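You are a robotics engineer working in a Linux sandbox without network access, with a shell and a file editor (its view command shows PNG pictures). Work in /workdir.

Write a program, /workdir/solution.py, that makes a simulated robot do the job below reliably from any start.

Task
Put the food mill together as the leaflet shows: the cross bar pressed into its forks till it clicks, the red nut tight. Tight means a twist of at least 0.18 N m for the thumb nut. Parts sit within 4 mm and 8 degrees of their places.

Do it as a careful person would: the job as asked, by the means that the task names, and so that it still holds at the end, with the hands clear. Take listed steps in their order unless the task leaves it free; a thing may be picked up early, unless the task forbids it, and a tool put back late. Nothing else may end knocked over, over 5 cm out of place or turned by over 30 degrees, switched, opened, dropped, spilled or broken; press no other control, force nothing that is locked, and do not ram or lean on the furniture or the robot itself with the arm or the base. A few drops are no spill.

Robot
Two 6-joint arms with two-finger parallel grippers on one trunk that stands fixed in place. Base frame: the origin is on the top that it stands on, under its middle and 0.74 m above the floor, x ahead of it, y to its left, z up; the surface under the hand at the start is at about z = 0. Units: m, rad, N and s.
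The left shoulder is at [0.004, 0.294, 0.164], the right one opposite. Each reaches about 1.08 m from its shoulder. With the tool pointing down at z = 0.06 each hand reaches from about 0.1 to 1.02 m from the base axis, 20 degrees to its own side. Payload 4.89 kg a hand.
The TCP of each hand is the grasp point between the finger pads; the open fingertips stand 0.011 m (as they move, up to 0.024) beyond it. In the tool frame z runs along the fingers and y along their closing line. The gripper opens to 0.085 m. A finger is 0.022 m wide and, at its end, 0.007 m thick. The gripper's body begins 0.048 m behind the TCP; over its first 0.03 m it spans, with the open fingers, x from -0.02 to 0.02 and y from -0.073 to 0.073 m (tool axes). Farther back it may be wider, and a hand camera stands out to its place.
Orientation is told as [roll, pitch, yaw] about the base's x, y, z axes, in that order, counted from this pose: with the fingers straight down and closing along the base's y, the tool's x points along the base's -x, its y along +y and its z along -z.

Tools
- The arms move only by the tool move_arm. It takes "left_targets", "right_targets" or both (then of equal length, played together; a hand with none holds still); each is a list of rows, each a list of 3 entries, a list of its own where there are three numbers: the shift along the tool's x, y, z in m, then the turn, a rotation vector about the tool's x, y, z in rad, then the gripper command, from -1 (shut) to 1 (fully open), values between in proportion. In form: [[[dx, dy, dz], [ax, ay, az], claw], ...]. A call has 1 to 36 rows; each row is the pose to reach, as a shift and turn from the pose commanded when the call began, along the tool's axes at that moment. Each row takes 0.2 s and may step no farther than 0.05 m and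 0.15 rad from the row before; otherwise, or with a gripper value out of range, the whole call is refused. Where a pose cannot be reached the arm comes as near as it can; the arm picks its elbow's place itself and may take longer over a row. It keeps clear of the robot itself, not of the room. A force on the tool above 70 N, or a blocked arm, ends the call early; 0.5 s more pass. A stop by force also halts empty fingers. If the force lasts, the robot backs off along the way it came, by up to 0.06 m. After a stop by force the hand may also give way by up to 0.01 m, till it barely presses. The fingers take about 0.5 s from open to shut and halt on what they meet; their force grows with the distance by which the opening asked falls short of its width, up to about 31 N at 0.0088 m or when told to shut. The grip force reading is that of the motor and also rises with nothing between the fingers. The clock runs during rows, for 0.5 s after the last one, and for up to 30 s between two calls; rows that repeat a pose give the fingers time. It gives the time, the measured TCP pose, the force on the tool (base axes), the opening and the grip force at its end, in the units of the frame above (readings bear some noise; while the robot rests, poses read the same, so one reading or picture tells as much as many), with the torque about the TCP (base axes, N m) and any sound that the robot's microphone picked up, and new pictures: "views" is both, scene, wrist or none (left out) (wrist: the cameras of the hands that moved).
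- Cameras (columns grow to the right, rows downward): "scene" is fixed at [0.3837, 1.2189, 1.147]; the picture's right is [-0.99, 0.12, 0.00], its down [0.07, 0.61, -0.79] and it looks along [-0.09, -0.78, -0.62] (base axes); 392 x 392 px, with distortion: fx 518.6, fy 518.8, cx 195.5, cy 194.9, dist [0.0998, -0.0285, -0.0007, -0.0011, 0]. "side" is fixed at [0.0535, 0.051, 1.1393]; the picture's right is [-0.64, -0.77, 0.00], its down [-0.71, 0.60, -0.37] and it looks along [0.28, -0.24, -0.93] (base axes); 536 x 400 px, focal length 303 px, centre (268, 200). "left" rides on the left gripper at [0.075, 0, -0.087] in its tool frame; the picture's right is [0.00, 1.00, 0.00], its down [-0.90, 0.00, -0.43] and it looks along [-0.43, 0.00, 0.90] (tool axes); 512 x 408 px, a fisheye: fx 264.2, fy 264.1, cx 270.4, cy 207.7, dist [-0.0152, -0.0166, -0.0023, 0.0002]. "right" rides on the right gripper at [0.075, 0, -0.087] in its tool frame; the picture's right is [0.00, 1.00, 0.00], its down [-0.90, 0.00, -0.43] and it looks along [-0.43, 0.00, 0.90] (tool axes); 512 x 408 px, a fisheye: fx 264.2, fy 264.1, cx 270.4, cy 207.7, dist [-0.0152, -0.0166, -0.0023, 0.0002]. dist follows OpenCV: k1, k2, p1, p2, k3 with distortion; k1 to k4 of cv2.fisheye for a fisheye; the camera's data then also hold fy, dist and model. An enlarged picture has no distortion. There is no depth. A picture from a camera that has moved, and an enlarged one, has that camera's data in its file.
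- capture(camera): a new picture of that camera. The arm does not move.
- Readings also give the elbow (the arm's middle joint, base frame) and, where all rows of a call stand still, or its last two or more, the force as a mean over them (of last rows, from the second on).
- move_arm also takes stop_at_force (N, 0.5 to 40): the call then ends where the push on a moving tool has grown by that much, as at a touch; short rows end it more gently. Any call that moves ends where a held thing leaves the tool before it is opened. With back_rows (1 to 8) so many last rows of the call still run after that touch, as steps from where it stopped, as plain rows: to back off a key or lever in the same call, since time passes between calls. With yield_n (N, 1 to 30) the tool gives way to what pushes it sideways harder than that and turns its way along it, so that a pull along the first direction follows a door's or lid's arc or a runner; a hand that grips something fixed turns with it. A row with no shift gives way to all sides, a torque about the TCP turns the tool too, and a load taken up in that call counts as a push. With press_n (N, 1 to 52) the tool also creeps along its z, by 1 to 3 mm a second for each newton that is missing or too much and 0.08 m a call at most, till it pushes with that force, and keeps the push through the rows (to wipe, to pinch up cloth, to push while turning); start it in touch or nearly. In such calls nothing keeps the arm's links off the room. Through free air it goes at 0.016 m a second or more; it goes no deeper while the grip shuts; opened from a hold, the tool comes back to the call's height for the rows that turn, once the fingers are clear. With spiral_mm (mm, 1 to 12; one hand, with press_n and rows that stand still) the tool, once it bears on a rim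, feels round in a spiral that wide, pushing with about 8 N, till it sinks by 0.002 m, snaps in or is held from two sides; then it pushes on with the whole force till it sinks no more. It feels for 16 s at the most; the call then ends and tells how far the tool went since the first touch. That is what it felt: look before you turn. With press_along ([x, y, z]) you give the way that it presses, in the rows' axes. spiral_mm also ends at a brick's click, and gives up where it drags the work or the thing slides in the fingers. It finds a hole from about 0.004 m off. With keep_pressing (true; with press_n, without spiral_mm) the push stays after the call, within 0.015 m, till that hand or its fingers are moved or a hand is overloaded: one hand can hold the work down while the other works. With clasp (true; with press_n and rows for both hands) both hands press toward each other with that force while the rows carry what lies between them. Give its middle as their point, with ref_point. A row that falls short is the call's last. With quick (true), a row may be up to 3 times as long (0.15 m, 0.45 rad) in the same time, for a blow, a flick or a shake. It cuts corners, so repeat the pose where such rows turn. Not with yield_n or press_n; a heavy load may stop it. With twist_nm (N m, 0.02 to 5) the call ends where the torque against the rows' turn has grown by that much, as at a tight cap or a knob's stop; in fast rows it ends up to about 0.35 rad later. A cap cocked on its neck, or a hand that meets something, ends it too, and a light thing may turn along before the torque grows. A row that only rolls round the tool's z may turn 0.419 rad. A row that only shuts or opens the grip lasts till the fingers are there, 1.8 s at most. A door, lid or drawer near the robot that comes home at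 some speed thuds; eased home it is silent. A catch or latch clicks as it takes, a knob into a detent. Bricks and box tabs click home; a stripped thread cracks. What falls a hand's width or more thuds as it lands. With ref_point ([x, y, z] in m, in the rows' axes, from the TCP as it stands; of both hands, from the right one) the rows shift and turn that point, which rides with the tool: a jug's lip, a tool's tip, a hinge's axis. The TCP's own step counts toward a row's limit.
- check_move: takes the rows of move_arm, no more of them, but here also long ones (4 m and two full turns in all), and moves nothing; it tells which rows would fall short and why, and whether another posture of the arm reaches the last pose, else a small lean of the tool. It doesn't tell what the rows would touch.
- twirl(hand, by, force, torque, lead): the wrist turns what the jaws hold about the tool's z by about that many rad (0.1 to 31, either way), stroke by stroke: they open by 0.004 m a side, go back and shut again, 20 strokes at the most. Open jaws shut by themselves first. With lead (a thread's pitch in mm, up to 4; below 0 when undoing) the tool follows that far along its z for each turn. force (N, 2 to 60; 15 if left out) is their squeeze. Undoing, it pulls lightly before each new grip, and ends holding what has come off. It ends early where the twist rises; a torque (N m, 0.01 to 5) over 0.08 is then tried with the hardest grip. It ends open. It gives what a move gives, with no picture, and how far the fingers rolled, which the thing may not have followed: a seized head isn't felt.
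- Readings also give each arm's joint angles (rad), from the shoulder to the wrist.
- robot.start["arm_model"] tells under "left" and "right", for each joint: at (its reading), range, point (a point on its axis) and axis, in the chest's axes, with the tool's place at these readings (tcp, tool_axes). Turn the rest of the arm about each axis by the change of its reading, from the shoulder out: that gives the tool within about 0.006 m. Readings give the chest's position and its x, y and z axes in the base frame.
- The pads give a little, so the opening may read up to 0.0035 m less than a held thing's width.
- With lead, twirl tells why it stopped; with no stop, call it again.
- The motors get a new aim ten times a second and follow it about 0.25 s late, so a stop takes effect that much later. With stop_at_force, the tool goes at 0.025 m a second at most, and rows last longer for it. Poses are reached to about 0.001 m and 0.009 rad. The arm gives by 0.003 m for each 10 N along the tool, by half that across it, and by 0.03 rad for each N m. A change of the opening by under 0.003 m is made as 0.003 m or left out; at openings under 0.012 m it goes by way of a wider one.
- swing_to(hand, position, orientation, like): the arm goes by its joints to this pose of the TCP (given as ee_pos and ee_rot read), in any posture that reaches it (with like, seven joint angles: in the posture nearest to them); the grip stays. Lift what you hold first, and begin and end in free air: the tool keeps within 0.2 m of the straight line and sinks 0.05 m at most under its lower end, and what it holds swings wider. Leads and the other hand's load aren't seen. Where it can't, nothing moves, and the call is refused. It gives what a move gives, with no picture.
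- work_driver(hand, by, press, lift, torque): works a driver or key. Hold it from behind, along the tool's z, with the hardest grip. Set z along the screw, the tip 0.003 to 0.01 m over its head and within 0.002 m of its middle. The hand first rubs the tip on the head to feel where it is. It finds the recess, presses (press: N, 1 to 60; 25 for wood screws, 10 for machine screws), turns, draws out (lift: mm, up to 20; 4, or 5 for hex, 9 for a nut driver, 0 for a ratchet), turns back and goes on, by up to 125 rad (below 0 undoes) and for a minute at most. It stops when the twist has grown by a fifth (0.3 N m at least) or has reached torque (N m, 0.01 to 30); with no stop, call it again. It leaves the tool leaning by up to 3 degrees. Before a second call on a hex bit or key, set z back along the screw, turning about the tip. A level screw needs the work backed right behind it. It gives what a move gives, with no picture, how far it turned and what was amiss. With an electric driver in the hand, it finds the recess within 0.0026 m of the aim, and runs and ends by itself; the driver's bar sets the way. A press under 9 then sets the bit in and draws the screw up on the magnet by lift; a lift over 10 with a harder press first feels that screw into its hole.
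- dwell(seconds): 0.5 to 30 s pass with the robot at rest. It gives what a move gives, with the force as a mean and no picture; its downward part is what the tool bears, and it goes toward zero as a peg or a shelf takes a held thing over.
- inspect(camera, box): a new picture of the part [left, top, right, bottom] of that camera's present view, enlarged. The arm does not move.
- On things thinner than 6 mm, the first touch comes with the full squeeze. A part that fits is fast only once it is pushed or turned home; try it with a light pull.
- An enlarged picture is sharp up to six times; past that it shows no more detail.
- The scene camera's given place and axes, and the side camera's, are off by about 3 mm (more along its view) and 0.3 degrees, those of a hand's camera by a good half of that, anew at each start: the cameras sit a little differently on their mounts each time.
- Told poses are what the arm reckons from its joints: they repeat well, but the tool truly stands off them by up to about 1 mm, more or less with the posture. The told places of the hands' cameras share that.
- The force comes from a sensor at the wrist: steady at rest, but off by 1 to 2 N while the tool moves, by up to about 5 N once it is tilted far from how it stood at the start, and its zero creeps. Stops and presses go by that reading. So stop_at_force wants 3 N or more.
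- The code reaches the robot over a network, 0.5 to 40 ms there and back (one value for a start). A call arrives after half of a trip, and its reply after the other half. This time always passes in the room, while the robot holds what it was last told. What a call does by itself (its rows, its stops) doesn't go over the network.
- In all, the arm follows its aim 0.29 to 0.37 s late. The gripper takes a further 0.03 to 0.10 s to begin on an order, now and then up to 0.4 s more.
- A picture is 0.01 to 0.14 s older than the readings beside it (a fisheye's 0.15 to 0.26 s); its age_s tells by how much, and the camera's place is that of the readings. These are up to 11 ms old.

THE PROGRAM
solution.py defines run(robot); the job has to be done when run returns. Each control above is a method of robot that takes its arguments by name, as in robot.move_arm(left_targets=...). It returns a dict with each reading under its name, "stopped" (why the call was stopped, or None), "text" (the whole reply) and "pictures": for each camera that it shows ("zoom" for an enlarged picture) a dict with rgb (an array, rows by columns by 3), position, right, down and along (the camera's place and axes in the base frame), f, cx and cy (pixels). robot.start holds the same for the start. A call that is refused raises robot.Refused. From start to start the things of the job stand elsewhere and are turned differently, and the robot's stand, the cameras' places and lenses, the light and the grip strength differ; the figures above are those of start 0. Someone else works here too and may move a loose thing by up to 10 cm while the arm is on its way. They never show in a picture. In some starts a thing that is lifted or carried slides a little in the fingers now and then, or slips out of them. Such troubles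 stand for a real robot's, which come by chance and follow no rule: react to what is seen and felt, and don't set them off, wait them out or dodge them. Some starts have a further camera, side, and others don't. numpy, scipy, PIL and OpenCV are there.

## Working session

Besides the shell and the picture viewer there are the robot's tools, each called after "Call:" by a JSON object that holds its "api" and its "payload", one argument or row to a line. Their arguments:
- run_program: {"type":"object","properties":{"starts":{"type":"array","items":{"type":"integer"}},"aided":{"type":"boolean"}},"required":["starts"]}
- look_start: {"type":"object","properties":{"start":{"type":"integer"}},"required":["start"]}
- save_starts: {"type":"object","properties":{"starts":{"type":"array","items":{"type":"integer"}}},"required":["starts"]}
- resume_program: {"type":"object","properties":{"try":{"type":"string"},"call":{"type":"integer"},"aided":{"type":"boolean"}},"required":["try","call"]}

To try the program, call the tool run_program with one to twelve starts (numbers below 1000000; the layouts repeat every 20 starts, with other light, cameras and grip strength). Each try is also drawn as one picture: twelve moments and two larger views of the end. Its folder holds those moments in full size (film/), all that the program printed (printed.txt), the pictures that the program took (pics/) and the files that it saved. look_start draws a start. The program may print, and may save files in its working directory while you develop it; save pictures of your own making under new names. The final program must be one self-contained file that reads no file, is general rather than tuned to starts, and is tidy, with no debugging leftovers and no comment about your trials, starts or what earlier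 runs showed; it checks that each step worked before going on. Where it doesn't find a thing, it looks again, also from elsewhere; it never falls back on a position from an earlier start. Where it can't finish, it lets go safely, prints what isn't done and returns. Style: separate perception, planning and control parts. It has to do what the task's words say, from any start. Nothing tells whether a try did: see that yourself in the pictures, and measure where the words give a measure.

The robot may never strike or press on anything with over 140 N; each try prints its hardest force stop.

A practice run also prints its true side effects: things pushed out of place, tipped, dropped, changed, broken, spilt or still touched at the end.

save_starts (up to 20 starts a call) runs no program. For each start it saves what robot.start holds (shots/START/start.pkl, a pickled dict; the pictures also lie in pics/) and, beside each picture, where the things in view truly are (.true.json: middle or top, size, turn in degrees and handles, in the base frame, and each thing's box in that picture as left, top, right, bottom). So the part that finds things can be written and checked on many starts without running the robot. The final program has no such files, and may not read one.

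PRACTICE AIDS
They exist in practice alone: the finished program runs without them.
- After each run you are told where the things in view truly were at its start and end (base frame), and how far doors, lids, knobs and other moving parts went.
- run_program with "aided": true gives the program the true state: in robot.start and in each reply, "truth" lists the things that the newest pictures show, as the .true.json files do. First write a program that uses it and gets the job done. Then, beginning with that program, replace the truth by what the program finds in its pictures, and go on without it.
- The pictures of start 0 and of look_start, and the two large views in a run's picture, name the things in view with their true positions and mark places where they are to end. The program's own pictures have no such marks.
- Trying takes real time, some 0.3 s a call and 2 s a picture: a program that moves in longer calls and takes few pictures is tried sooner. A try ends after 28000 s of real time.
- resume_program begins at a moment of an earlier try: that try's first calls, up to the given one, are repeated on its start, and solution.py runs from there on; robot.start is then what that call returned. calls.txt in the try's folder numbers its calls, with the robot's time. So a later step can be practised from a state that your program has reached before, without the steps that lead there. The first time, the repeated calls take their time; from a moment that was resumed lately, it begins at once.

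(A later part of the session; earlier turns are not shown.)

```bash
cd /workdir; cat src/d1_kinematics.py src/d2_room.py
```

```text
# =============================================================================
# Planning
# =============================================================================

SHOULDER = np.array([0.06, 0.42, 0.164])
UPPER_ARM, FOREARM, WRIST_LINK, HAND_LENGTH = 0.425, 0.392, 0.1, 0.242
UPPER_OFFSET, FORE_OFFSET, WRIST_OFFSET = 0.138, 0.007, 0.134
JOINT_RANGE = np.array([[-2.9, 2.9], [-1.6, 1.9], [0.3, 2.75], [-1.1, 4.7], [0.3, 2.84], [-3.0, 3.0]])
MAST = [(0 * Z, 0.07 * Z, 0.047), (0.097 * Z - 0.1 * X, 0.097 * Z + 0.055 * X, 0.035), (0.1 * Z, 1.1 * Z - 0.17 * X, 0.02)]
FLANGES = [(SHOULDER * (1, sign, 0), SHOULDER * (1, sign, 0.2), 0.085) for sign in SIDES.values()]
MIRROR = {"left": np.eye(4), "right": np.diag([1.0, -1, 1, 1])}


def solve_joints(side, T, slack=0.0):
    """Joint angles (elbow up) that put the TCP at T, or None."""
    T = MIRROR[side] @ T @ MIRROR[side]
    tool_x, tool_z = T[:3, 0], T[:3, 2]
    wrist = T[:3, 3] - HAND_LENGTH * tool_z - SHOULDER
    distance = np.hypot(wrist[0], wrist[1])
    if distance < WRIST_OFFSET + 0.02:
        return None
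    pan = wrap(-np.arctan2(wrist[1], wrist[0]) - np.arcsin(WRIST_OFFSET / distance))
    ahead, inward = np.array([np.cos(pan), -np.sin(pan), 0]), np.array([-np.sin(pan), -np.cos(pan), 0])
    pitch = np.arctan2(tool_z @ ahead, tool_z[2]) % (2 * np.pi) - np.pi / 2
    link = np.sin(pitch) * ahead + np.cos(pitch) * Z
    goal = wrist - WRIST_LINK * link
    out, up = goal @ ahead, goal[2]
    cosine = (out ** 2 + up ** 2 - UPPER_ARM ** 2 - FOREARM ** 2) / (2 * UPPER_ARM * FOREARM)
    if abs(cosine) > 1:
        return None
    elbow = np.arccos(cosine)
    lift = np.arctan2(out, up) - np.arctan2(FOREARM * np.sin(elbow), UPPER_ARM + FOREARM * cosine)
    q = np.array([pan, lift, elbow, lift + elbow - pitch + np.pi / 2, np.arccos(np.clip(tool_z @ inward, -1, 1)),
                  np.arctan2(tool_x @ np.cross(tool_z, link), -tool_x @ link)])
    return q if np.all(q >= JOINT_RANGE[:, 0] - slack) and np.all(q <= JOINT_RANGE[:, 1] + slack) else None


def skeleton(side, q):
    """For rows of joint angles: the TCP poses and the links as (start, end, radius)."""
    pan, lift, elbow, bend, swing, roll = np.atleast_2d(q).T[:, :, None]
    ahead, inward = np.cos(pan) * X - np.sin(pan) * Y, -np.sin(pan) * X - np.cos(pan) * Y

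    def pointing(angle):
        return np.sin(angle) * ahead + np.cos(angle) * Z

    base = SHOULDER + 0 * ahead
    knee = base + UPPER_ARM * pointing(lift)
    cuff = knee + FOREARM * pointing(lift + elbow) + FORE_OFFSET * inward
    pitch = lift + elbow - bend + np.pi / 2
    link = pointing(pitch)
    hinge = cuff + (WRIST_OFFSET - FORE_OFFSET) * inward
    wrist = hinge + WRIST_LINK * link
    tool_z = np.sin(swing) * pointing(pitch + np.pi / 2) + np.cos(swing) * inward
    tool_x = -link * np.cos(roll) + np.sin(roll) * np.cross(tool_z, link)
    T = np.tile(np.eye(4), (len(base), 1, 1))
    T[:, :3] = np.stack([tool_x, np.cross(tool_z, tool_x), tool_z, wrist + HAND_LENGTH * tool_z], -1)
    links = [(base - 0.1 * Z, base + 0.02 * Z, 0.06),
             (base + 0.04 * inward, base + 0.158 * inward, 0.06),
             (base + UPPER_OFFSET * inward, knee + UPPER_OFFSET * inward, 0.05),
             (knee + 0.02 * inward, knee + 0.15 * inward, 0.058),
             (knee + FORE_OFFSET * inward, cuff, 0.04),
             (cuff - 0.02 * inward, hinge, 0.04),
             (hinge - 0.015 * link, wrist + 0.01 * link, 0.04),
             (wrist - 0.02 * tool_z, wrist + 0.14 * tool_z, 0.042)]
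    flip = np.diag(MIRROR[side])[:3]
    return MIRROR[side] @ T @ MIRROR[side], [(a * flip, b * flip, r) for a, b, r in links]


SELF_MARGIN, FREE_MARGIN = 0.038, 0.03
ROW_SHIFT, ROW_TURN = 0.035, 0.11


def other(side):
    return "right" if side == "left" else "left"


def arm_links(side, joints, opening):
    """One posture's capsules (start, end, radius): the links from the base out, then the hand."""
    T, links = skeleton(side, joints)
    reach = opening / 2 + 0.007
    hand = [((-0.04, 0, -0.099), (0.075, 0, -0.097), 0.028), ((0, -0.054, -0.075), (0, 0.054, -0.075), 0.024)]
    hand += [((0, s * (reach + 0.012), -0.04), (0, s * reach, tip_reach(opening) - 0.01), 0.016) for s in (1, -1)]
    return [(a[0], b[0], r) for a, b, r in links] + [(apply(T[0], a), apply(T[0], b), r) for a, b, r in hand]


def capsule_gaps(spheres, capsules):
    """For each posture, the least gap between its spheres (x, y, z, radius) and the capsules."""
    start, end, radius = (np.stack(np.broadcast_arrays(*column), axis) for column, axis in zip(zip(*capsules), (-2, -2, -1)))
    axis = (end - start)[..., None, :, :]
    offset = spheres[:, :, None, :3] - start[..., None, :, :]
    offset -= axis * ((offset * axis).sum(-1) / (axis * axis).sum(-1)).clip(0, 1)[..., None]
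    return (np.sqrt((offset * offset).sum(-1)) - radius - spheres[:, :, None, 3]).min((1, 2))


@dataclass
class Room:
    """What an arm has to keep clear of."""
    things: dict
    walls: np.ndarray
    joints: dict
    openings: dict

    def without(self, *names):
        return replace(self, things={name: T for name, T in self.things.items() if name not in names})

    def including(self, **things):
        return replace(self, things=self.things | things)

    def posed(self, side, joints, opening):
        return replace(self, joints=self.joints | {side: joints}, openings=self.openings | {side: opening})

    def shapes(self):
        return [(SHAPES[name], T) for name, T in self.things.items()]

    def links(self, side):
        """The capsules of the robot that may block this hand's camera."""
        own, others = (arm_links(s, self.joints[s], self.openings[s]) for s in (side, other(side)))
        return own[:6] + others + MAST + FLANGES

    def thing_gaps(self, spheres):
        flat = spheres.reshape(-1, 4)
        gaps = (flat[:, :3] @ self.walls[:, :3].T + self.walls[:, 3]).min(1, initial=1.0) - flat[:, 3]
        for shape, T in self.shapes():
            local = apply(inverse(T), flat[:, :3])
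            near = np.linalg.norm(local - shape.centre, axis=1) < shape.radius + flat[:, 3] + 2 * FREE_MARGIN
            gaps[near] = np.minimum(gaps[near], shape.gap(local[near]) - flat[near, 3])
        return gaps.reshape(spheres.shape[:2]).min(1)

    def gaps(self, side, joints, opening, load=None):
        """For each posture three gaps: to the robot (beyond its margin), to things and walls, to the table."""
        T, links = skeleton(side, joints)

        def riding(balls):
            centres = balls[:, :3] @ np.swapaxes(T[:, :3, :3], 1, 2) + T[:, None, :3, 3]
            return np.dstack([centres, np.broadcast_to(balls[:, 3], centres.shape[:2])])

        def beads(a, b, radius):
            count = 2 + int(np.linalg.norm(b[0] - a[0]) / 0.045)
            return np.dstack([np.linspace(a, b, count, axis=1), np.full((len(a), count), radius)])

        hand = np.hstack([riding(hand_spheres(opening))] + [beads(*link) for link in links[6:]])
        whole = np.hstack([hand] + [beads(*link) for link in links[2:6]])
        rest = MAST + arm_links(other(side), self.joints[other(side)], self.openings[other(side)])
        robot = np.minimum(capsule_gaps(hand, links[:3]), capsule_gaps(whole, rest)) - SELF_MARGIN
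        things = np.ones(len(T))
        if load is not None:
            carried = riding(np.c_[load, np.zeros(len(load))])
            things = np.minimum(capsule_gaps(carried, links[:5]), capsule_gaps(carried, rest))
            hand, whole = np.hstack([hand, carried]), np.hstack([whole, carried])
        return np.c_[robot, np.minimum(things, self.thing_gaps(whole)), (hand[..., 2] - hand[..., 3]).min(1)]

    def least_gaps(self, side, poses, opening, load=None):
        """The least gaps along the straight ways between the poses; negative where the arm can't go."""
        steps = poses[:1] + [T for A, B in zip(poses, poses[1:]) for T in between(A, B, 0.025, 0.2)]
        joints = [solve_joints(side, T) for T in steps]
        if any(q is None for q in joints) or np.abs(np.diff(joints, axis=0)).max(initial=0) > 0.8:
            return -np.ones(3)
        return self.gaps(side, np.array(joints), opening, load).min(0)

    def route(self, side, goal, load=None):
        """Tool poses on a free way to the goal, with as much room as can be had; none if there is no way.

        An empty hand keeps high. A load stays low where it can, so that it wouldn't fall far.
        """
        opening, ends = self.openings[side], [self.joints[side], solve_joints(side, goal)]
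        if ends[1] is None:
            return []
        end_poses = skeleton(side, ends)[0]
        end_gaps = self.gaps(side, np.array(ends), opening, load) - 0.001

        def clear(joints, margin):
            height = 0.16 if load is None and margin == FREE_MARGIN else FREE_MARGIN
            away = np.linalg.norm(skeleton(side, joints)[0][:, None, :3, 3] - end_poses[:, :3, 3], axis=2)
            eased = (end_gaps + away[..., None] * (0.02, 5 * margin, 3 * height)).min(1)
            return (self.gaps(side, joints, opening, load) >= np.minimum((0.001, margin, height), eased)).all(1)

        def free(a, b, margin):
            joints = np.linspace(a, b, 3 + int(np.abs(b - a) @ (30, 30, 25, 12, 12, 6)))
            return all(clear(joints[k::3], margin).all() for k in (1, 0, 2))

        for margin, count in ((FREE_MARGIN, 15), (0.02, 40), (0.012, 60), (0.005, 80)):
            stations = way_stations(side, ends, count)
            stations = np.vstack([ends, stations[clear(stations, margin)]])
            tolls = 1 + 40 * (load is not None) * np.maximum(self.gaps(side, stations, opening, load)[:, 2] - 0.04, 0)
            stops = shortest_way(stations, tolls, functools.partial(free, margin=margin))
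            if stops is not None:
                return [T for a, b in zip(stops, stops[1:]) for T in joint_line(side, a, b)]
        return []


def way_stations(side, end_joints, count):
    """Postures to go by: over, behind and about both ends, between them, and spread over the table."""
    random = np.random.default_rng(count)
    line = skeleton(side, np.linspace(*end_joints, 9))[0]
    ends = line[[0, -1]]
    poses = [rise(up) @ T @ rise(-back) for T in ends for up in (0, 0.05, 0.12, 0.22) for back in (0, 0.08) if up or back]
    poses += [rise(ends[:, 2, 3].min() + up - T[2, 3]) @ T for T in line[1:-1] for up in (0.012, 0.05, 0.1, 0.16)]
    for T, size in itertools.product(ends, np.linspace(0.2, 1, count)):
        shift, spin = random.uniform((-0.16, -0.16, 0), (0.16, 0.16, 0.25)), random.normal(0, (0.15, 0.15, 0.6))
        poses.append(pose(size * shift) @ T @ pose(rotvec=size ** 2 * spin))
    for _ in range(count):
        poses.append(tool_pose(random.uniform((0.15, -0.6, 0.25), (0.5, 0.6, 0.45)), random.uniform(-2.5, 2.5)))
    return np.array([q for q in (solve_joints(side, T) for T in poses) if q is not None])


def shortest_way(postures, tolls, free, tries=600):
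    """The cheapest chain of free moves from the first posture to the second, checking moves only as needed."""
    lengths = np.linalg.norm((postures[:, None] - postures) * (1, 1, 1, 0.4, 0.4, 0.15), axis=2) + 0.02
    lengths *= tolls[:, None] + tolls
    checked = set()
    for _ in range(tries):
        before = dijkstra(lengths, indices=0, return_predecessors=True)[1]
        if before[1] < 0:
            break
        chain = [1]
        while chain[0]:
            chain.insert(0, before[chain[0]])
        for a, b in zip(chain, chain[1:]):
            if (a, b) not in checked and not free(postures[a], postures[b]):
                lengths[a, b] = lengths[b, a] = np.inf
                break
            checked.add((a, b))
        else:
            return postures[chain]
    return None


def joint_line(side, a, b):
    """Tool poses, each one row apart, on the straight way between two postures."""
    poses = skeleton(side, np.linspace(a, b, 40))[0]
    longest = max(max(distance(A, B) / ROW_SHIFT, angle_between(A, B) / ROW_TURN) for A, B in zip(poses, poses[1:]))
    return list(skeleton(side, np.linspace(a, b, 2 + int(39 * longest))[1:])[0])
```

```bash
cd /workdir; cat src/d3_plans.py; cat dev/debug.py dev/build.sh dev/exp.sh dev/lg.sh dev/sub.py
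```

```text
SIDE_ROOM, LOOK_BACK, LIFT, TIP_CLEARANCE = 0.007, 0.08, 0.025, 0.0025
FITTING_TILTS, MOVING_TILTS = (0, 12, -12, 25), np.arange(-180, 180, 11.25)
FIT, MOVE, HAND_OVER = "fit", "move", "hand over"
REST_POSTURES = [np.array([pan, lift, 1.55 - lift, 1.55, np.pi / 2, 0])
                 for pan, lift in ((0, -0.15), (-0.8, -0.15), (-1.5, -0.15), (-0.45, -0.4), (0.7, -0.15))]


@dataclass
class Grip:
    """The tool's pose in a part's frame, and the width between the fingers."""
    pose: np.ndarray
    width: float

    @property
    def wide(self):
        return self.width + 2 * SIDE_ROOM

    def load(self, name):
        """The held part's points in the tool frame."""
        return apply(inverse(self.pose), SHAPES[name].cloud)

    def lack(self, T):
        """How much higher the fingertips have to be to stay off the table, with the part at T."""
        reach = self.wide / 2 + 0.007
        tips = corners((-0.011, 0.011), (-reach, reach), [tip_reach(self.width)])
        return max(TIP_CLEARANCE - apply(T @ self.pose, tips)[:, 2].min(), 0)

    def cleared(self, T):
        """The grip, slid along its pads until the fingertips stay off the table."""
        hand = T @ self.pose
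        up = Z - hand[2, 1] * hand[:3, 1]
        return Grip(inverse(T) @ pose(self.lack(T) * up / max(up[2], 0.1)) @ hand, self.width)

    def suits(self, T):
        """Whether the hand comes from above and has room over the table, with the part at T."""
        hand, spheres = T @ self.pose, hand_spheres(self.wide)
        lowest = (apply(hand, spheres[:, :3])[:, 2] - spheres[:, 3]).min()
        return hand[2, 2] < -0.15 and abs(hand[2, 1]) < 0.6 and self.lack(T) < 0.008 and lowest > -self.lack(T)


@dataclass
class Transfer:
    """Which arm takes a part with which grip while the other one rests, and what it does with the part."""
    side: str
    rest: np.ndarray
    grip: Grip
    aim: str


def grip_at(pinch, yaw, tilt):
    """Whatever the tilt, the pads' lowest corner keeps to the pinch's depth."""
    raised = max(0.008 * np.cos(tilt) + 0.011 * abs(np.sin(tilt)) - pinch.depth, 0)
    tool = tool_pose(raised * Z, yaw, tilt) @ rise(0.008 - tip_reach(pinch.width))
    return Grip(pose(pinch.middle, pinch.roll * X) @ tool, pinch.width)


def slant_of(hand):
    return np.pi - lean_of(hand)


def grip_options(name, T):
    """(cost, aim, kind, grip) for the grips on a part that lies at T, the cheapest first.

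    A part that can't be fitted at once is moved to a handier spot and stood more upright on the way.
    The bar, which can't be rolled over on the table, goes from hand to hand for that.
    """
    options, fallen = [], lean_of(T) > rad(40)
    for pinch in PARTS[name].pinches:
        for tilt, yaw in itertools.product(rad(FITTING_TILTS) if pinch.precise and not fallen else (), rad(pinch.yaws)):
            options.append((1.5 * abs(tilt) + pinch.cost, FIT, (pinch, tilt), grip_at(pinch, yaw, tilt)))
        for tilt, yaw in itertools.product(rad(MOVING_TILTS), rad(pinch.yaws)):
            plain = grip_at(pinch, yaw, tilt)
            slant = slant_of(T @ plain.pose)
            for rest in RESTS[name] if slant < rad(60) else ():
                grip = plain.cleared(rest).cleared(T)
                if distance(grip.pose, plain.pose) < 0.011 and grip.suits(rest) and grip.suits(T):
                    cost = 1.5 + 0.25 * (slant + slant_of(rest @ grip.pose)) + pinch.cost
                    passed = name == "bar" and fallen and abs(pinch.middle[0]) > 0.05
                    options.append((cost + 2 * lean_of(rest) * (not passed), HAND_OVER if passed else MOVE, None, grip))
                    break
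    return sorted(options, key=lambda option: option[0])


def rooms_with_idle_arm(room, side):
    """The room for this arm, with the other one in each of its free rest postures."""
    idle, clear = other(side), room.posed(side, REST_POSTURES[0], FULLY_OPEN)
    free = [q for q in REST_POSTURES if (clear.gaps(idle, q, FULLY_OPEN) > (0, 0.02, 0)).all()]
    return [room.posed(idle, q, FULLY_OPEN) for q in free]


def strain(side, T, gaps):
    """What speaks against a pose: little room, joints near their ends, a stretched arm."""
    q = solve_joints(side, T)
    slack = np.minimum(q - JOINT_RANGE[:, 0], JOINT_RANGE[:, 1] - q).min()
    return np.maximum(np.array([0.02, 0.025, 0.45, 1.2]) - (gaps[0], gaps[1], slack, q[2]), 0) @ (25, 60, 1, 0.5)


def lift_height(room, name, T):
    """How far a part is raised straight up: off the table, or out of the bowl."""
    points = apply(inverse(room.things["bowl"]) @ T, SHAPES[name].cloud)
    inside = (np.hypot(points[:, 0], points[:, 1]) < 0.095) & (points[:, 2] > 0.04)
    return max(LIFT, PARTS[name].entry + 0.005 - points[:, 2].min()) if inside.mean() > 0.3 else LIFT


def pick_strain(room, side, name, T, grip):
    """The strain of taking the part, which lies at T, with this grip; infinite if that can't be done."""
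    hold = T @ grip.pose
    if solve_joints(side, hold) is None:
        return np.inf
    way = [hold @ rise(-LOOK_BACK), hold, rise(lift_height(room, name, T)) @ hold]
    gaps = room.without(name).least_gaps(side, way, grip.wide)
    if (gaps < (0, 0.003, 0)).any():
        return np.inf
    if replace(room, things={name: T}).least_gaps(side, [hold, hold @ rise(-0.05)], grip.wide)[1] < 0:
        return np.inf
    return strain(side, hold, gaps)


def placings(room, side, name, seat, grip, origin):
    """(cost, the part's final pose) for each way of bringing it from a tool pose to its seat, the best first."""
    part, found = PARTS[name], []
    around = room.without(name, "disc", "paddle", "bar")
    for yaw in rad(np.arange(0, 360, part.symmetry)):
        T = seat @ turn(Z, yaw)
        hold = T @ grip.pose
        way = [rise(part.entry - part.seat + 0.04) @ hold, hold, hold @ rise(-0.06)]
        gaps = around.least_gaps(side, way, grip.wide)
        if (gaps > (0, 0.004, 0)).all():
            travel = np.abs(solve_joints(side, hold) - solve_joints(side, origin, 0.2)).max()
            found.append((strain(side, hold, gaps) + 0.15 * travel, T))
    return sorted(found, key=lambda option: option[0])


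def plan_transfer(room, name, seat, tried):
    """The best way to take a part. Holds like those that were tried before count against."""
    T, best, least, seatings = room.things[name], None, np.inf, {}
    rooms = [(side, rank, work) for side in SIDES for rank, work in enumerate(rooms_with_idle_arm(room, side))]
    for (cost, aim, kind, grip), (side, rank, work) in itertools.product(grip_options(name, T), rooms):
        hold, key = T @ grip.pose, (kind, side, rank)
        cost += 0.15 * rank + 0.6 * sum(s == side and angle_between(hold, H) < 0.4 for s, H in tried)
        if cost + seatings.get(key, 0) < least:
            cost += pick_strain(work, side, name, T, grip)
        if aim == FIT and cost < least and key not in seatings:
            seatings[key] = 0.5 * min((s for s, _ in placings(work, side, name, seat, grip, hold)), default=np.inf)
        if cost + seatings.get(key, 0) < least:
            best, least = Transfer(side, work.joints[other(side)], grip, aim), cost + seatings.get(key, 0)
    if best is None:
        raise Trouble(f"no hand can get at the {name}")
    return best


def free_spots(room, side, name, rest):
    """(cost, pose) for poses of a part on the bare table in this arm's easy reach, the best first."""
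    here, spots = skeleton(side, room.joints[side])[0][0], []
    for spot in corners(np.arange(0.22, 0.62, 0.04), np.arange(-0.6, 0.61, 0.05), [0]):
        reach = np.linalg.norm(spot - SHOULDER * (1, SIDES[side], 0))
        for yaw in rad(range(0, 360, 30)) if 0.3 < reach < 0.7 else ():
            T = pose(spot, yaw * Z) @ rest
            gap = room.thing_gaps(np.insert(apply(T, SHAPES[name].cloud), 3, 0, 1)[None])[0]
            if gap > 0.02:
                spots.append((20 * max(0.06 - gap, 0) + abs(reach - 0.42) + 0.5 * distance(T, here), T))
    return sorted(spots, key=lambda spot: spot[0])


def set_down_poses(room, side, name, grip):
    """Yield poses in which this arm can leave the held part, as upright and as handy to take again as can be."""
    for rest in filter(grip.suits, RESTS[name]):
        options = grip_options(name, rest)
        next_grips = [option[3] for option in options if option[0] < options[0][0] + 0.05]
        found, least = [], np.inf
        for cost, T in free_spots(room, side, name, rise(grip.lack(rest)) @ rest):
            if cost < least + 0.3:
                cost += pick_strain(room, side, name, T, grip)
            if cost < least + 0.3:
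                cost += min(pick_strain(room, side, name, T, g) for g in next_grips[::1 + len(next_grips) // 5])
            if cost < least + 0.3:
                found, least = found + [(cost, T)], min(least, cost)
        yield from [T for _, T in sorted(found, key=lambda spot: spot[0])][:20:4]


def plan_hand_over(room, side, name, grip):
    """The held part's pose, and the other hand's grip from its upper side, at which the hands can meet."""
    taker, best, least, random = other(side), None, np.inf, np.random.default_rng(0)
    seconds = [grip_at(pinch, yaw, 0) for pinch in PARTS[name].pinches if not pinch.roll for yaw in rad(pinch.yaws)]
    seconds = [second for second in seconds if 0.1 < abs(second.pose[0, 3] - grip.pose[0, 3]) < 0.14]
    for spin in Rotation.from_quat(random.normal(size=(3000, 4))).as_rotvec():
        T = pose(random.uniform((0.25, -0.25, 0.15), (0.55, 0.25, 0.35)), spin)
        hold = T @ grip.pose
        reachable = [second for second in seconds if solve_joints(taker, T @ second.pose) is not None]
        if not reachable or solve_joints(side, hold) is None:
            continue
        gaps = room.least_gaps(side, [hold, hold @ rise(-LOOK_BACK)], grip.wide, grip.load(name))
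        cost = 2 * T[2, 3] + strain(side, hold, gaps) if (gaps > (0, 0.03, 0.04)).all() else np.inf
        for second in reachable if cost < least else ():
            total = cost + pick_strain(room.posed(side, solve_joints(side, hold), grip.wide), taker, name, T, second)
            if total < least:
                best, least = (T, second), total
    if best is None:
        raise Trouble(f"the hands can't pass the {name} between them")
    return best


def way_in(things, name, T):
    """The part's poses from its entry height down to its seat T; the bar follows the shaft at first."""
    part = PARTS[name]
    if name != "bar":
        return [rise(part.entry - part.seat) @ T, rise(min(0.03, part.entry - part.seat - 0.001)) @ T, T]
    shaft = [apply(things["paddle"], (z - things["paddle"][2, 3]) * Z) for z in (part.entry, 0.162, 0.13)]
    return [pose(point - T[:3, 3]) @ T for point in shaft] + [rise(0.007) @ T, T]


def camera_eye(hand):
    return apply(hand, CAMERA_PLACE)


def plan_hover(room, side, name, T, grip, key_points):
    """A tool pose near the way in from which the camera sees the key points past the held part."""
    over, best, most = rise(PARTS[name].entry - T[2, 3]) @ T @ grip.pose, None, -np.inf
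    load = grip.load(name)
    for offset in corners((0, -0.02, 0.02, 0.04, 0.07), (0, -0.02, 0.02, -0.04, 0.04), (0.015, 0.035)):
        hand = pose(unit(over[:3, 0] * (-1, -1, 0)) * offset[0] + unit(over[:3, 1] * (1, 1, 0)) * offset[1] + Z * offset[2]) @ over
        blockers = [(hand_shape(round(grip.width * 1000)), hand), (SHAPES[name], hand @ inverse(grip.pose))]
        merit = (~hidden(camera_eye(hand), key_points, blockers, -0.003)).mean() - 3 * np.linalg.norm(offset)
        if merit > most and (room.least_gaps(side, [hand, over], grip.width, load) > 0).all():
            best, most = hand, merit
    if best is None:
        raise Trouble(f"no room to hold the {name} over the bowl")
    return best


def plan_lookouts(room, side, point, count, height):
    """Tool poses over a point, turned as differently as can be, from which the camera sees it."""
    options = []
    for yaw in rad(np.arange(0, 360, 15)):
        T = tool_pose(point + Z * height, yaw) @ pose(-0.025 * X)
        if (room.least_gaps(side, [T], FULLY_OPEN) > (0.003, 0.02, 0)).all():
            q = solve_joints(side, T)
            if not robot_hides(camera_eye(T), point + ring(0.04, 0, 6), [], room.posed(side, q, FULLY_OPEN).links(side), 0).any():
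                options.append((q[5], T))
    options.sort(key=lambda option: option[0])
    options = [option for option in options if abs(option[0]) < 2.3] or options
    if not options:
        return []
    picks = np.unique(np.linspace(0, len(options) - 1, count + 2 * (count == 1)).round().astype(int))
    picks = picks[len(picks) // 2:][:1] if count == 1 else picks
    return [options[k][1] for k in picks]


def plan_upright_work(room, poses, opening):
    """(arm, the other one's rest posture, index) for the best of these tool poses to come down on from above."""
    best, least = None, np.inf
    for side in SIDES:
        for rank, work in enumerate(rooms_with_idle_arm(room, side)):
            for index, T in enumerate(poses):
                gaps = work.least_gaps(side, [T @ rise(-LOOK_BACK), T], opening)
                cost = strain(side, T, gaps) + 0.15 * rank if (gaps > 0).all() else np.inf
                cost += 0.3 * distance(skeleton(side, room.joints[side])[0][0], T)
                if cost < least:
                    best, least = (side, work.joints[other(side)], index), cost
    if best is None:
        raise Trouble("no hand can get over the bowl")
    return best


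def stop_pose(axis, azimuth, tilt):
    """Shut fingers, pointing at the shaft, in the way of the crank's knob."""
    return tool_pose(axis * (1, 1, 0) + 0.08 * ring(1, 0, 1, phase=azimuth)[0] + 0.16 * Z, azimuth, tilt)


def plan_tightening(room):
    """(turning arm, its grip's pose, the azimuth and tilt of the other hand that keeps the crank from turning)."""
    nut, best, least = room.things["nut"], None, np.inf
    grips = [upright(nut, nut[2, 3]) @ grip_at(PARTS["nut"].pinches[0], yaw, 0).pose for yaw in rad(ALL_ROUND[1::2])]
    towards_handle = yaw_of(room.things["bowl"]) + rad(77)
    for side, tilt, turn_by in itertools.product(SIDES, rad((80, 70, 60)), rad(np.arange(-180, 180, 10))):
        holder, azimuth = other(side), towards_handle + turn_by
        stop = stop_pose(nut[:3, 3], azimuth, tilt)
        gaps = room.posed(side, REST_POSTURES[0], FULLY_OPEN).least_gaps(holder, [stop @ rise(-0.07), stop], 0)
        if (gaps < (0, 0.006, 0.02)).any():
            continue
        cost = strain(holder, stop, gaps) + 0.15 * abs(turn_by) + (rad(80) - tilt)
        joints = [(q, T) for q, T in ((solve_joints(side, T), T) for T in grips) if q is not None]
        if cost >= least or len(joints) < 9:
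            continue
        work = room.without("nut", "paddle").posed(holder, solve_joints(holder, stop), 0)
        gaps = work.gaps(side, np.array([q for q, _ in joints]), 0.04)
        cost += 40 * max(-gaps[:, 0].min(), 0)
        if (gaps.min(0) > (-0.02, 0.003, 0)).all() and cost < least:
            start = max(range(len(joints)), key=lambda k: min(gaps[k, 0], 0.02) - 0.002 * abs(joints[k][0][5]))
            best, least = (side, inverse(nut) @ joints[start][1], azimuth, tilt), cost
    if best is None:
        raise Trouble("no way to hold the crank while the nut is turned")
    return best


# ---- development hooks ----
import pickle as _pk, time as _tm
np.set_printoptions(precision=1,suppress=True,linewidth=200)
_LOG=open('log.txt','w'); _N=[0]; _CALLS=[0]
def _log(*a): print(*a,file=_LOG,flush=True)
_print=print
def print(*a,**k):
    _print(*a,**k)
    if 'file' not in k: _print('##',*a,file=_LOG,flush=True)
def _pr(T): return 'p=%s r=%s'%(T[:3,3]*1e3,np.degrees(rotvec_of(T)))
_NAME={id(s):n for n,s in SHAPES.items()}
_VIEWS={}
def _vid(v):
    if not hasattr(v,'vid'):
        v.vid=len(_VIEWS); _VIEWS[v.vid]=1
        _pk.dump(dict(png=cv2.imencode('.png',v.rgb,[cv2.IMWRITE_PNG_COMPRESSION,1])[1],**{k:getattr(v,k) for k in('focal','middle','fisheye','told','hand','mount','links')},opening=v.opening),open('v%03d.pkl'%v.vid,'wb'))
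    return v.vid
_vinit=View.__init__
def _vi(self,picture,hand,opening,mount,links):
    _vinit(self,picture,hand,opening,mount,links); self.opening=opening; _vid(self)
View.__init__=_vi
_FITS=open('fits.pkl','wb')
_fit=fit
def fit(shape,guess,views,spread,blockers=(),frame=None):
    r=_fit(shape,guess,views,spread,blockers,frame); _N[0]+=1; F=guess if frame is None else frame
    n=_NAME.get(id(shape),'?')
    _log('  fit%d %s v%s sup %.2f %s | d %s'%(_N[0],n,[_vid(v) for v in views],r.support,_pr(r.pose),_pr(inverse(F)@r.pose@inverse(guess)@F)))
    _pk.dump(dict(n=_N[0],name=n,guess=guess,views=[_vid(v) for v in views],mounts=[v.mount for v in views],spread=spread,blockers=[(_NAME.get(id(s)),T) for s,T in blockers],frame=frame,pose=r.pose,support=r.support),_FITS); _FITS.flush()
    return r
_call=Arms.call
def _c(self,control,**kw):
    r=_call(self,control,**kw); _CALLS[0]+=1
    if control in('capture','inspect'): return r
    side=kw.get('hand') or ('left' if 'left_targets' in kw else 'right')
    extra=[l for l in r['text'].split('\n') if l and not l.startswith(('left_','right_','chest','time')) and 'joints allow' not in l]
    rows=kw.get(side+'_targets',[])
    _log('c%d t%.0f %s %s n%d %s p=%s F=%s open=%.1f %s'%(_CALLS[0],r['time'],control[:4],side[0],len(rows),{k:v for k,v in kw.items() if 'targets' not in k and k not in('press_along','hand')} or '',np.array(r[side+'_ee_pos'])*1e3,np.array(r[side+'_ft_force']),r[side+'_opening']*1e3,' | '.join(extra)[:330]))
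    if 'truth' in r and r['truth']!=getattr(self,'_tr',None): self._tr=r['truth']
    return r
Arms.call=_c
def _wrap(cls,name):
    f=getattr(cls,name)
    def g(self,*a,**k):
        _log('>',name,*[x for x in a if isinstance(x,str)]); t=_tm.time()
        return f(self,*a,**k)
    setattr(cls,name,g)
for _n in 'survey calibrate_camera grasp set_down aim insert sits mount free_hands click_bar tighten_nut hand_over look_into_bowl recover holds_fast'.split():
    if hasattr(Job,_n): _wrap(Job,_n)
_pt=plan_transfer
def plan_transfer(*a):
    t=_tm.time(); b=_pt(*a); _log('  plan',a[1],b.side,b.aim,'rest',b.rest[:2],'tilt %.0f'%np.degrees(np.arcsin(b.grip.pose[2,0])),'grip',b.grip.pose[:3,3]*1e3,'%.1fs'%(_tm.time()-t)); return b
_cal=calibrate
def calibrate(*a):
    m,T=_cal(*a); _log('  mount',_pr(inverse(pose(CAMERA_PLACE))@m@pose(CAMERA_PLACE)),'bowl',_pr(T),len(a[2])); return m,T
_route=Room.route
_RN=[0]
def _r(self,side,goal,load=None):
    t=_tm.time(); w=_route(self,side,goal,load)
    if not w or _tm.time()-t>8:
        _RN[0]+=1; _log('  route%d'%_RN[0],side,'FAILED' if not w else 'slow','%.0fs'%(_tm.time()-t),_pr(goal))
        _pk.dump(dict(things=self.things,walls=self.walls,joints=self.joints,openings=self.openings,side=side,goal=goal,load=load),open('route%d.pkl'%_RN[0],'wb'))
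    return w
Room.route=_r
_work=Job.work
def _w(self):
    try: _work(self)
    finally:
        _pk.dump(dict(things=self.scene.things,fitted=self.scene.fitted,edges=self.scene.edges,walls=self.scene.walls,mounts=self.arms.mounts),open('state.pkl','wb'))
Job.work=_w
_mount=Job.mount
_SN=[0]
def _m(self,name):
    _SN[0]+=1; _log('  state%d'%_SN[0],'after c%d'%_CALLS[0])
    _pk.dump(dict(things=self.scene.things,fitted=self.scene.fitted,edges=self.scene.edges,walls=self.scene.walls,mounts=self.arms.mounts,joints={s:self.arms.joints(s) for s in SIDES}),open('state%d.pkl'%_SN[0],'wb'))
    return _mount(self,name)
Job.mount=_m
cd /workdir; cat src/[a-f]*.py > solution.py; if [ "$1" != final ]; then cat dev/debug.py >> solution.py; fi; python -m py_compile solution.py && wc -l solution.py
cd /workdir; cat src/[a-f]*.py dev/debug.py dev/$1.py > solution.py; python -m py_compile solution.py
# lg.sh run [grep pattern]: the log without the survey's fits
grep -v 'v\[[0-9]*, [0-9]*, [0-9]*' $1/log.txt | sed -e 's/; the commanded pose is now the measured one//' -e 's/the force on the tool changed by as much as was asked/FORCE/' -e 's/  */ /g' | cut -c1-${2:-200}
def sub(f,a,b,n=1):
    f='/workdir/src/'+f if not f.startswith('/') else f
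    s=open(f).read(); assert s.count(a)>=1,(f,a); open(f,'w').write(s.replace(a,b) if n==0 else s.replace(a,b,n))
```

```bash
cd /workdir; cp -r src /tmp/src_backup_2; ls runs | tail -30; sh dev/lg.sh runs/030_start71 170 | grep -n -B25 -A12 "Trying again" | head -120
```

```text
024_start45
024_start47
024_start49
024_start51
024_start52
024_start53
024_start54
024_start55
024_start56
024_start57
024_start58
024_start59
025_start52
026_start52
027_start51
028_start52
029_start67
029_start75
030_start60
030_start61
030_start62
030_start63
030_start64
030_start65
030_start66
030_start68
030_start69
030_start70
030_start71
030_start72
98- state3 after c83
99-> mount bar
100- plan bar left fit rest [ 0. -0.1] tilt -12 grip [ 3.3 -0. 28.1] 0.3s
101-c84 t203 move r n18 p=[ 488.6 -286.3 349.3] F=[-0.3 0.3 0.4] open=26.5 
102-> grasp bar left
103-c85 t205 move l n3 p=[487.9 285.3 350.1] F=[-0.4 -0.9 -0.2] open=34.1 
104-c86 t210 move l n22 p=[219. 96.6 178.9] F=[0. 0.3 0.5] open=34.1 
105-c87 t212 move l n5 p=[178.8 97.4 105. ] F=[0.4 0. 0.4] open=34.1 
106- fit86 bar v[29, 30] sup 0.96 p=[167.4 85. 1.2] r=[ 0. -0. 46.6] | d p=[ 3.4 -0.1 1.2] r=[ 0. -0. -0.1]
107-c90 t214 move l n3 p=[180.5 99. 104.9] F=[ 0. -0.2 0.5] open=34.1 
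108-c91 t217 move l n8 {'stop_at_force': 5} p=[174.8 91.9 63.1] F=[0.5 0.3 0.5] open=34.1 
109- fit87 bar v[31, 32] sup 0.16 p=[162. 89.2 0.3] r=[-0. 0. 38.8] | d p=[-0.6 6.9 0.3] r=[-0. 0. -7.8]
110- fit88 bar v[31, 32] sup 0.17 p=[163.9 89.4 2.7] r=[ 0.7 -0.5 37.8] | d p=[0.8 5.6 1.6] r=[ 0.4 -0.7 -8.8]
111- fit89 bar v[31] sup 0.46 p=[183.9 34.7 0.4] r=[-0. -0. 46.1] | d p=[0.1 1.9 0.4] r=[-0. -0. -1.9]
112- fit90 bar v[31] sup 0.47 p=[183.9 35. 1.1] r=[-0.3 -1.5 46.4] | d p=[0.3 2.1 1.1] r=[-0.9 -1.2 -1.6]
113- fit91 bar v[31] sup 0.02 p=[-28.7 148.9 0. ] r=[ -0. -0. 166.] | d p=[0. 0.9 0. ] r=[-0. -0. 0.]
114- fit92 bar v[31] sup 0.98 p=[-30.5 151.2 15.1] r=[-29.1 -5.6 151.3] | d p=[ 2.4 -0.9 15.1] r=[ -6.7 20.6 -12.1]
115- fit93 bar v[31] sup 0.08 p=[-60.4 173.1 0.2] r=[-0. -0. 1.4] | d p=[-0.7 2.1 0.2] r=[-0. -0. 1.4]
116- fit94 bar v[31] sup 0.93 p=[-60.2 168.6 3.1] r=[ -2.4 -21.6 11.6] | d p=[-0.5 -2.4 3.1] r=[ -2.4 -21.6 11.6]
117- fit95 bar v[31] sup 0.44 p=[-48.7 199.6 10.3] r=[-65.7 74.7 -74.7] | d p=[-0.2 -1.2 0.3] r=[ 0. -0. -1.4]
118- fit96 bar v[31] sup 0.50 p=[-46.9 202.4 7.9] r=[-69.6 72.4 -81. ] | d p=[-1.9 0.4 -1.9] r=[ 0.6 -6.7 -3. ]
119- fit97 bar v[31] sup 0.44 p=[-39.1 240.5 9.2] r=[-73.6 62.1 -62.1] | d p=[-0.2 3.3 -0.8] r=[-0. 0. 3.7]
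120- fit98 bar v[31] sup 0.53 p=[-44.2 240.4 -1.2] r=[-57.6 49.5 -74.9] | d p=[ 0.1 1.4 -8.8] r=[20.3 -2.6 -0.5]
121- fit99 bar v[31] sup 0.47 p=[-35.9 165.6 8.1] r=[-68.7 70.2 -70.2] | d p=[ 0.1 7.6 -1.9] r=[-0. -0. -1.3]
122- fit100 bar v[31] sup 0.50 p=[-46.6 161.8 9.1] r=[-56.7 57.5 -76.7] | d p=[ 4. -0.5 0.9] r=[16.4 0. -0.6]
123:## Trying again: the bar is gone from its place.
124-> recover bar
125-> free_hands
126-> survey bowl bar
127-c94 t221 move l n3 p=[174.8 91.9 63.1] F=[0.3 0. 0.5] open=85.3 
128-c95 t226 move l n22 p=[275.8 105.6 345.5] F=[ 0. -0.2 -0.2] open=85.3 
129-c96 t228 move l n6 p=[280.4 120.2 400.3] F=[ 0.6 -0.2 -0.1] open=85.3 
130-c98 t233 move l n17 p=[359.5 360. 419.8] F=[ 0. -0.8 -0.2] open=85.3 
131-c100 t237 move l n17 p=[330.3 339.7 419.7] F=[0.9 0.3 0.3] open=85.3 
132-c102 t239 move l n8 p=[488.6 285.2 350.9] F=[0.3 0. 0.1] open=85.3 
133-c103 t241 move r n3 p=[ 488.7 -286.2 349.2] F=[-0.3 0.4 0.7] open=85.3 
134-c104 t244 move r n11 p=[ 279.9 -120.4 399.4] F=[ 0.6 -0.4 0.3] open=85.3 
135-c106 t248 move r n17 p=[ 360.5 -360.1 419.3] F=[-0.4 0.5 0.4] open=85.3 
--
195-c151 t345 move r n3 p=[272.4 391.2 107.7] F=[-0.6 -0.2 0.2] open=36.4 
196-c152 t349 move r n8 {'stop_at_force': 5} p=[273.1 391.8 61. ] F=[ 0. -0.3 -0.2] open=36.4 
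197- fit129 crank v[54, 55] sup 0.90 p=[273.4 391.9 -0. ] r=[ 0. 0. 107.4] | d p=[ 0. -0.4 -0. ] r=[ 0. -0. 0.]
198-c155 t350 move r n3 p=[273.9 392.2 61.2] F=[ 0.2 -0.3 0.2] open=36.4 
199-c156 t354 move r n9 {'stop_at_force': 5} p=[273.2 392.2 27.5] F=[0. 0. 0.7] open=36.4 
200-c157 t355 move r n3 p=[273.3 392.1 27.7] F=[-0.3 -0.8 1.6] open=22.1 
201-c158 t356 move r n3 p=[273. 391.5 52.1] F=[-0.1 -0.4 -0.8] open=22.1 
202-> insert
203-> aim
204-c159 t362 move r n21 p=[397.8 135.9 205.8] F=[-0.3 -0.1 -0.3] open=22.1 
205- fit130 crank v[56, 57] sup 0.90 p=[398.2 135.4 178.9] r=[-0.9 -0.4 35.3] | d p=[ 0.3 0. -0. ] r=[-0. 0.7 -0.2]
206- fit131 crank v[56, 57] sup 0.90 p=[398.5 135.2 179.5] r=[-1.2 -0.7 35.4] | d p=[ 0.7 -0.1 -0.5] r=[ 0.2 1. -0.4]
207- fit132 bowl v[56] sup 0.89 p=[409.4 120. -0.2] r=[ -0. 0.1 -11.5] | d p=[-0.1 -0. 0.2] r=[-0. 0. -0.1]
208- fit133 paddle v[56, 58] sup 0.68 p=[410.5 119.2 46.8] r=[ 0.4 -0.4 -145.5] | d p=[ 0.1 -0.8 0.3] r=[-0.2 0. -0.5]
209-c163 t365 move r n3 p=[409.8 119.3 191.3] F=[-0.5 -0.2 -0.9] open=22.1 
210-c164 t369 move r n18 {'stop_at_force': 4} p=[409.2 120.2 157.7] F=[ 0.1 -0.6 2.1] open=22.1 
211-c165 t370 move r n3 p=[409.4 120.1 156.6] F=[-0.1 0. 0.3] open=35.9 
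212-c166 t372 move r n5 p=[409.9 119.6 236.7] F=[ 0.1 -0.1 -1.3] open=35.9 
213-> sits crank right
214- fit134 bowl v[59] sup 0.86 p=[409.4 120.1 -0.2] r=[ -0. 0.1 -11.7] | d p=[-0.1 0.1 0. ] r=[-0. -0. -0.1]
215- fit135 crank v[59, 60] sup 0.81 p=[408.1 120.9 131. ] r=[-5.2 -1.3 34.3] | d p=[-0.7 1.9 0. ] r=[-5.2 0.3 -0.2]
216- fit136 crank v[59, 60] sup 0.81 p=[407.9 121.2 130.2] r=[-4.8 -0.9 34.3] | d p=[-0.7 2.3 -0.8] r=[-4.8 0.6 -0.2]
217-## Done: fit the crank.
218- state6 after c168
219-> mount nut
220:## Trying again: no hand can get at the nut.
221-> recover nut
222-> free_hands
223-> survey bowl nut
224-c169 t379 move r n22 p=[ 488.9 -285.8 350.2] F=[-0.3 -0.1 -0.7] open=35.9 
225-c170 t382 move l n11 p=[280.6 120. 399.9] F=[0.7 0.5 0. ] open=85.3 
226-c172 t386 move l n17 p=[359.5 360.5 419.5] F=[ 0.4 -0.3 0.1] open=85.3 
227-c174 t390 move l n17 p=[330.3 339.3 420.3] F=[1.3 0. 0.5] open=85.3 
228-c176 t392 move l n8 p=[488.3 286.3 349.6] F=[-0.2 -0.1 0.3] open=85.3 
229-c177 t394 move r n3 p=[ 488.9 -285.9 350.1] F=[-0.2 -0.1 -0.9] open=84.8 
230-c178 t397 move r n11 p=[ 279.8 -120.4 400.5] F=[ 0.1 -0.2 0.1] open=84.8 
231-c180 t401 move r n17 p=[ 360.7 -360.3 420.2] F=[ 0.2 0.5 -0.2] open=84.8 
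232-c182 t405 move r n17 p=[ 330.3 -339.5 419.4] F=[-0.4 -0.2 0. ] open=84.8 
```

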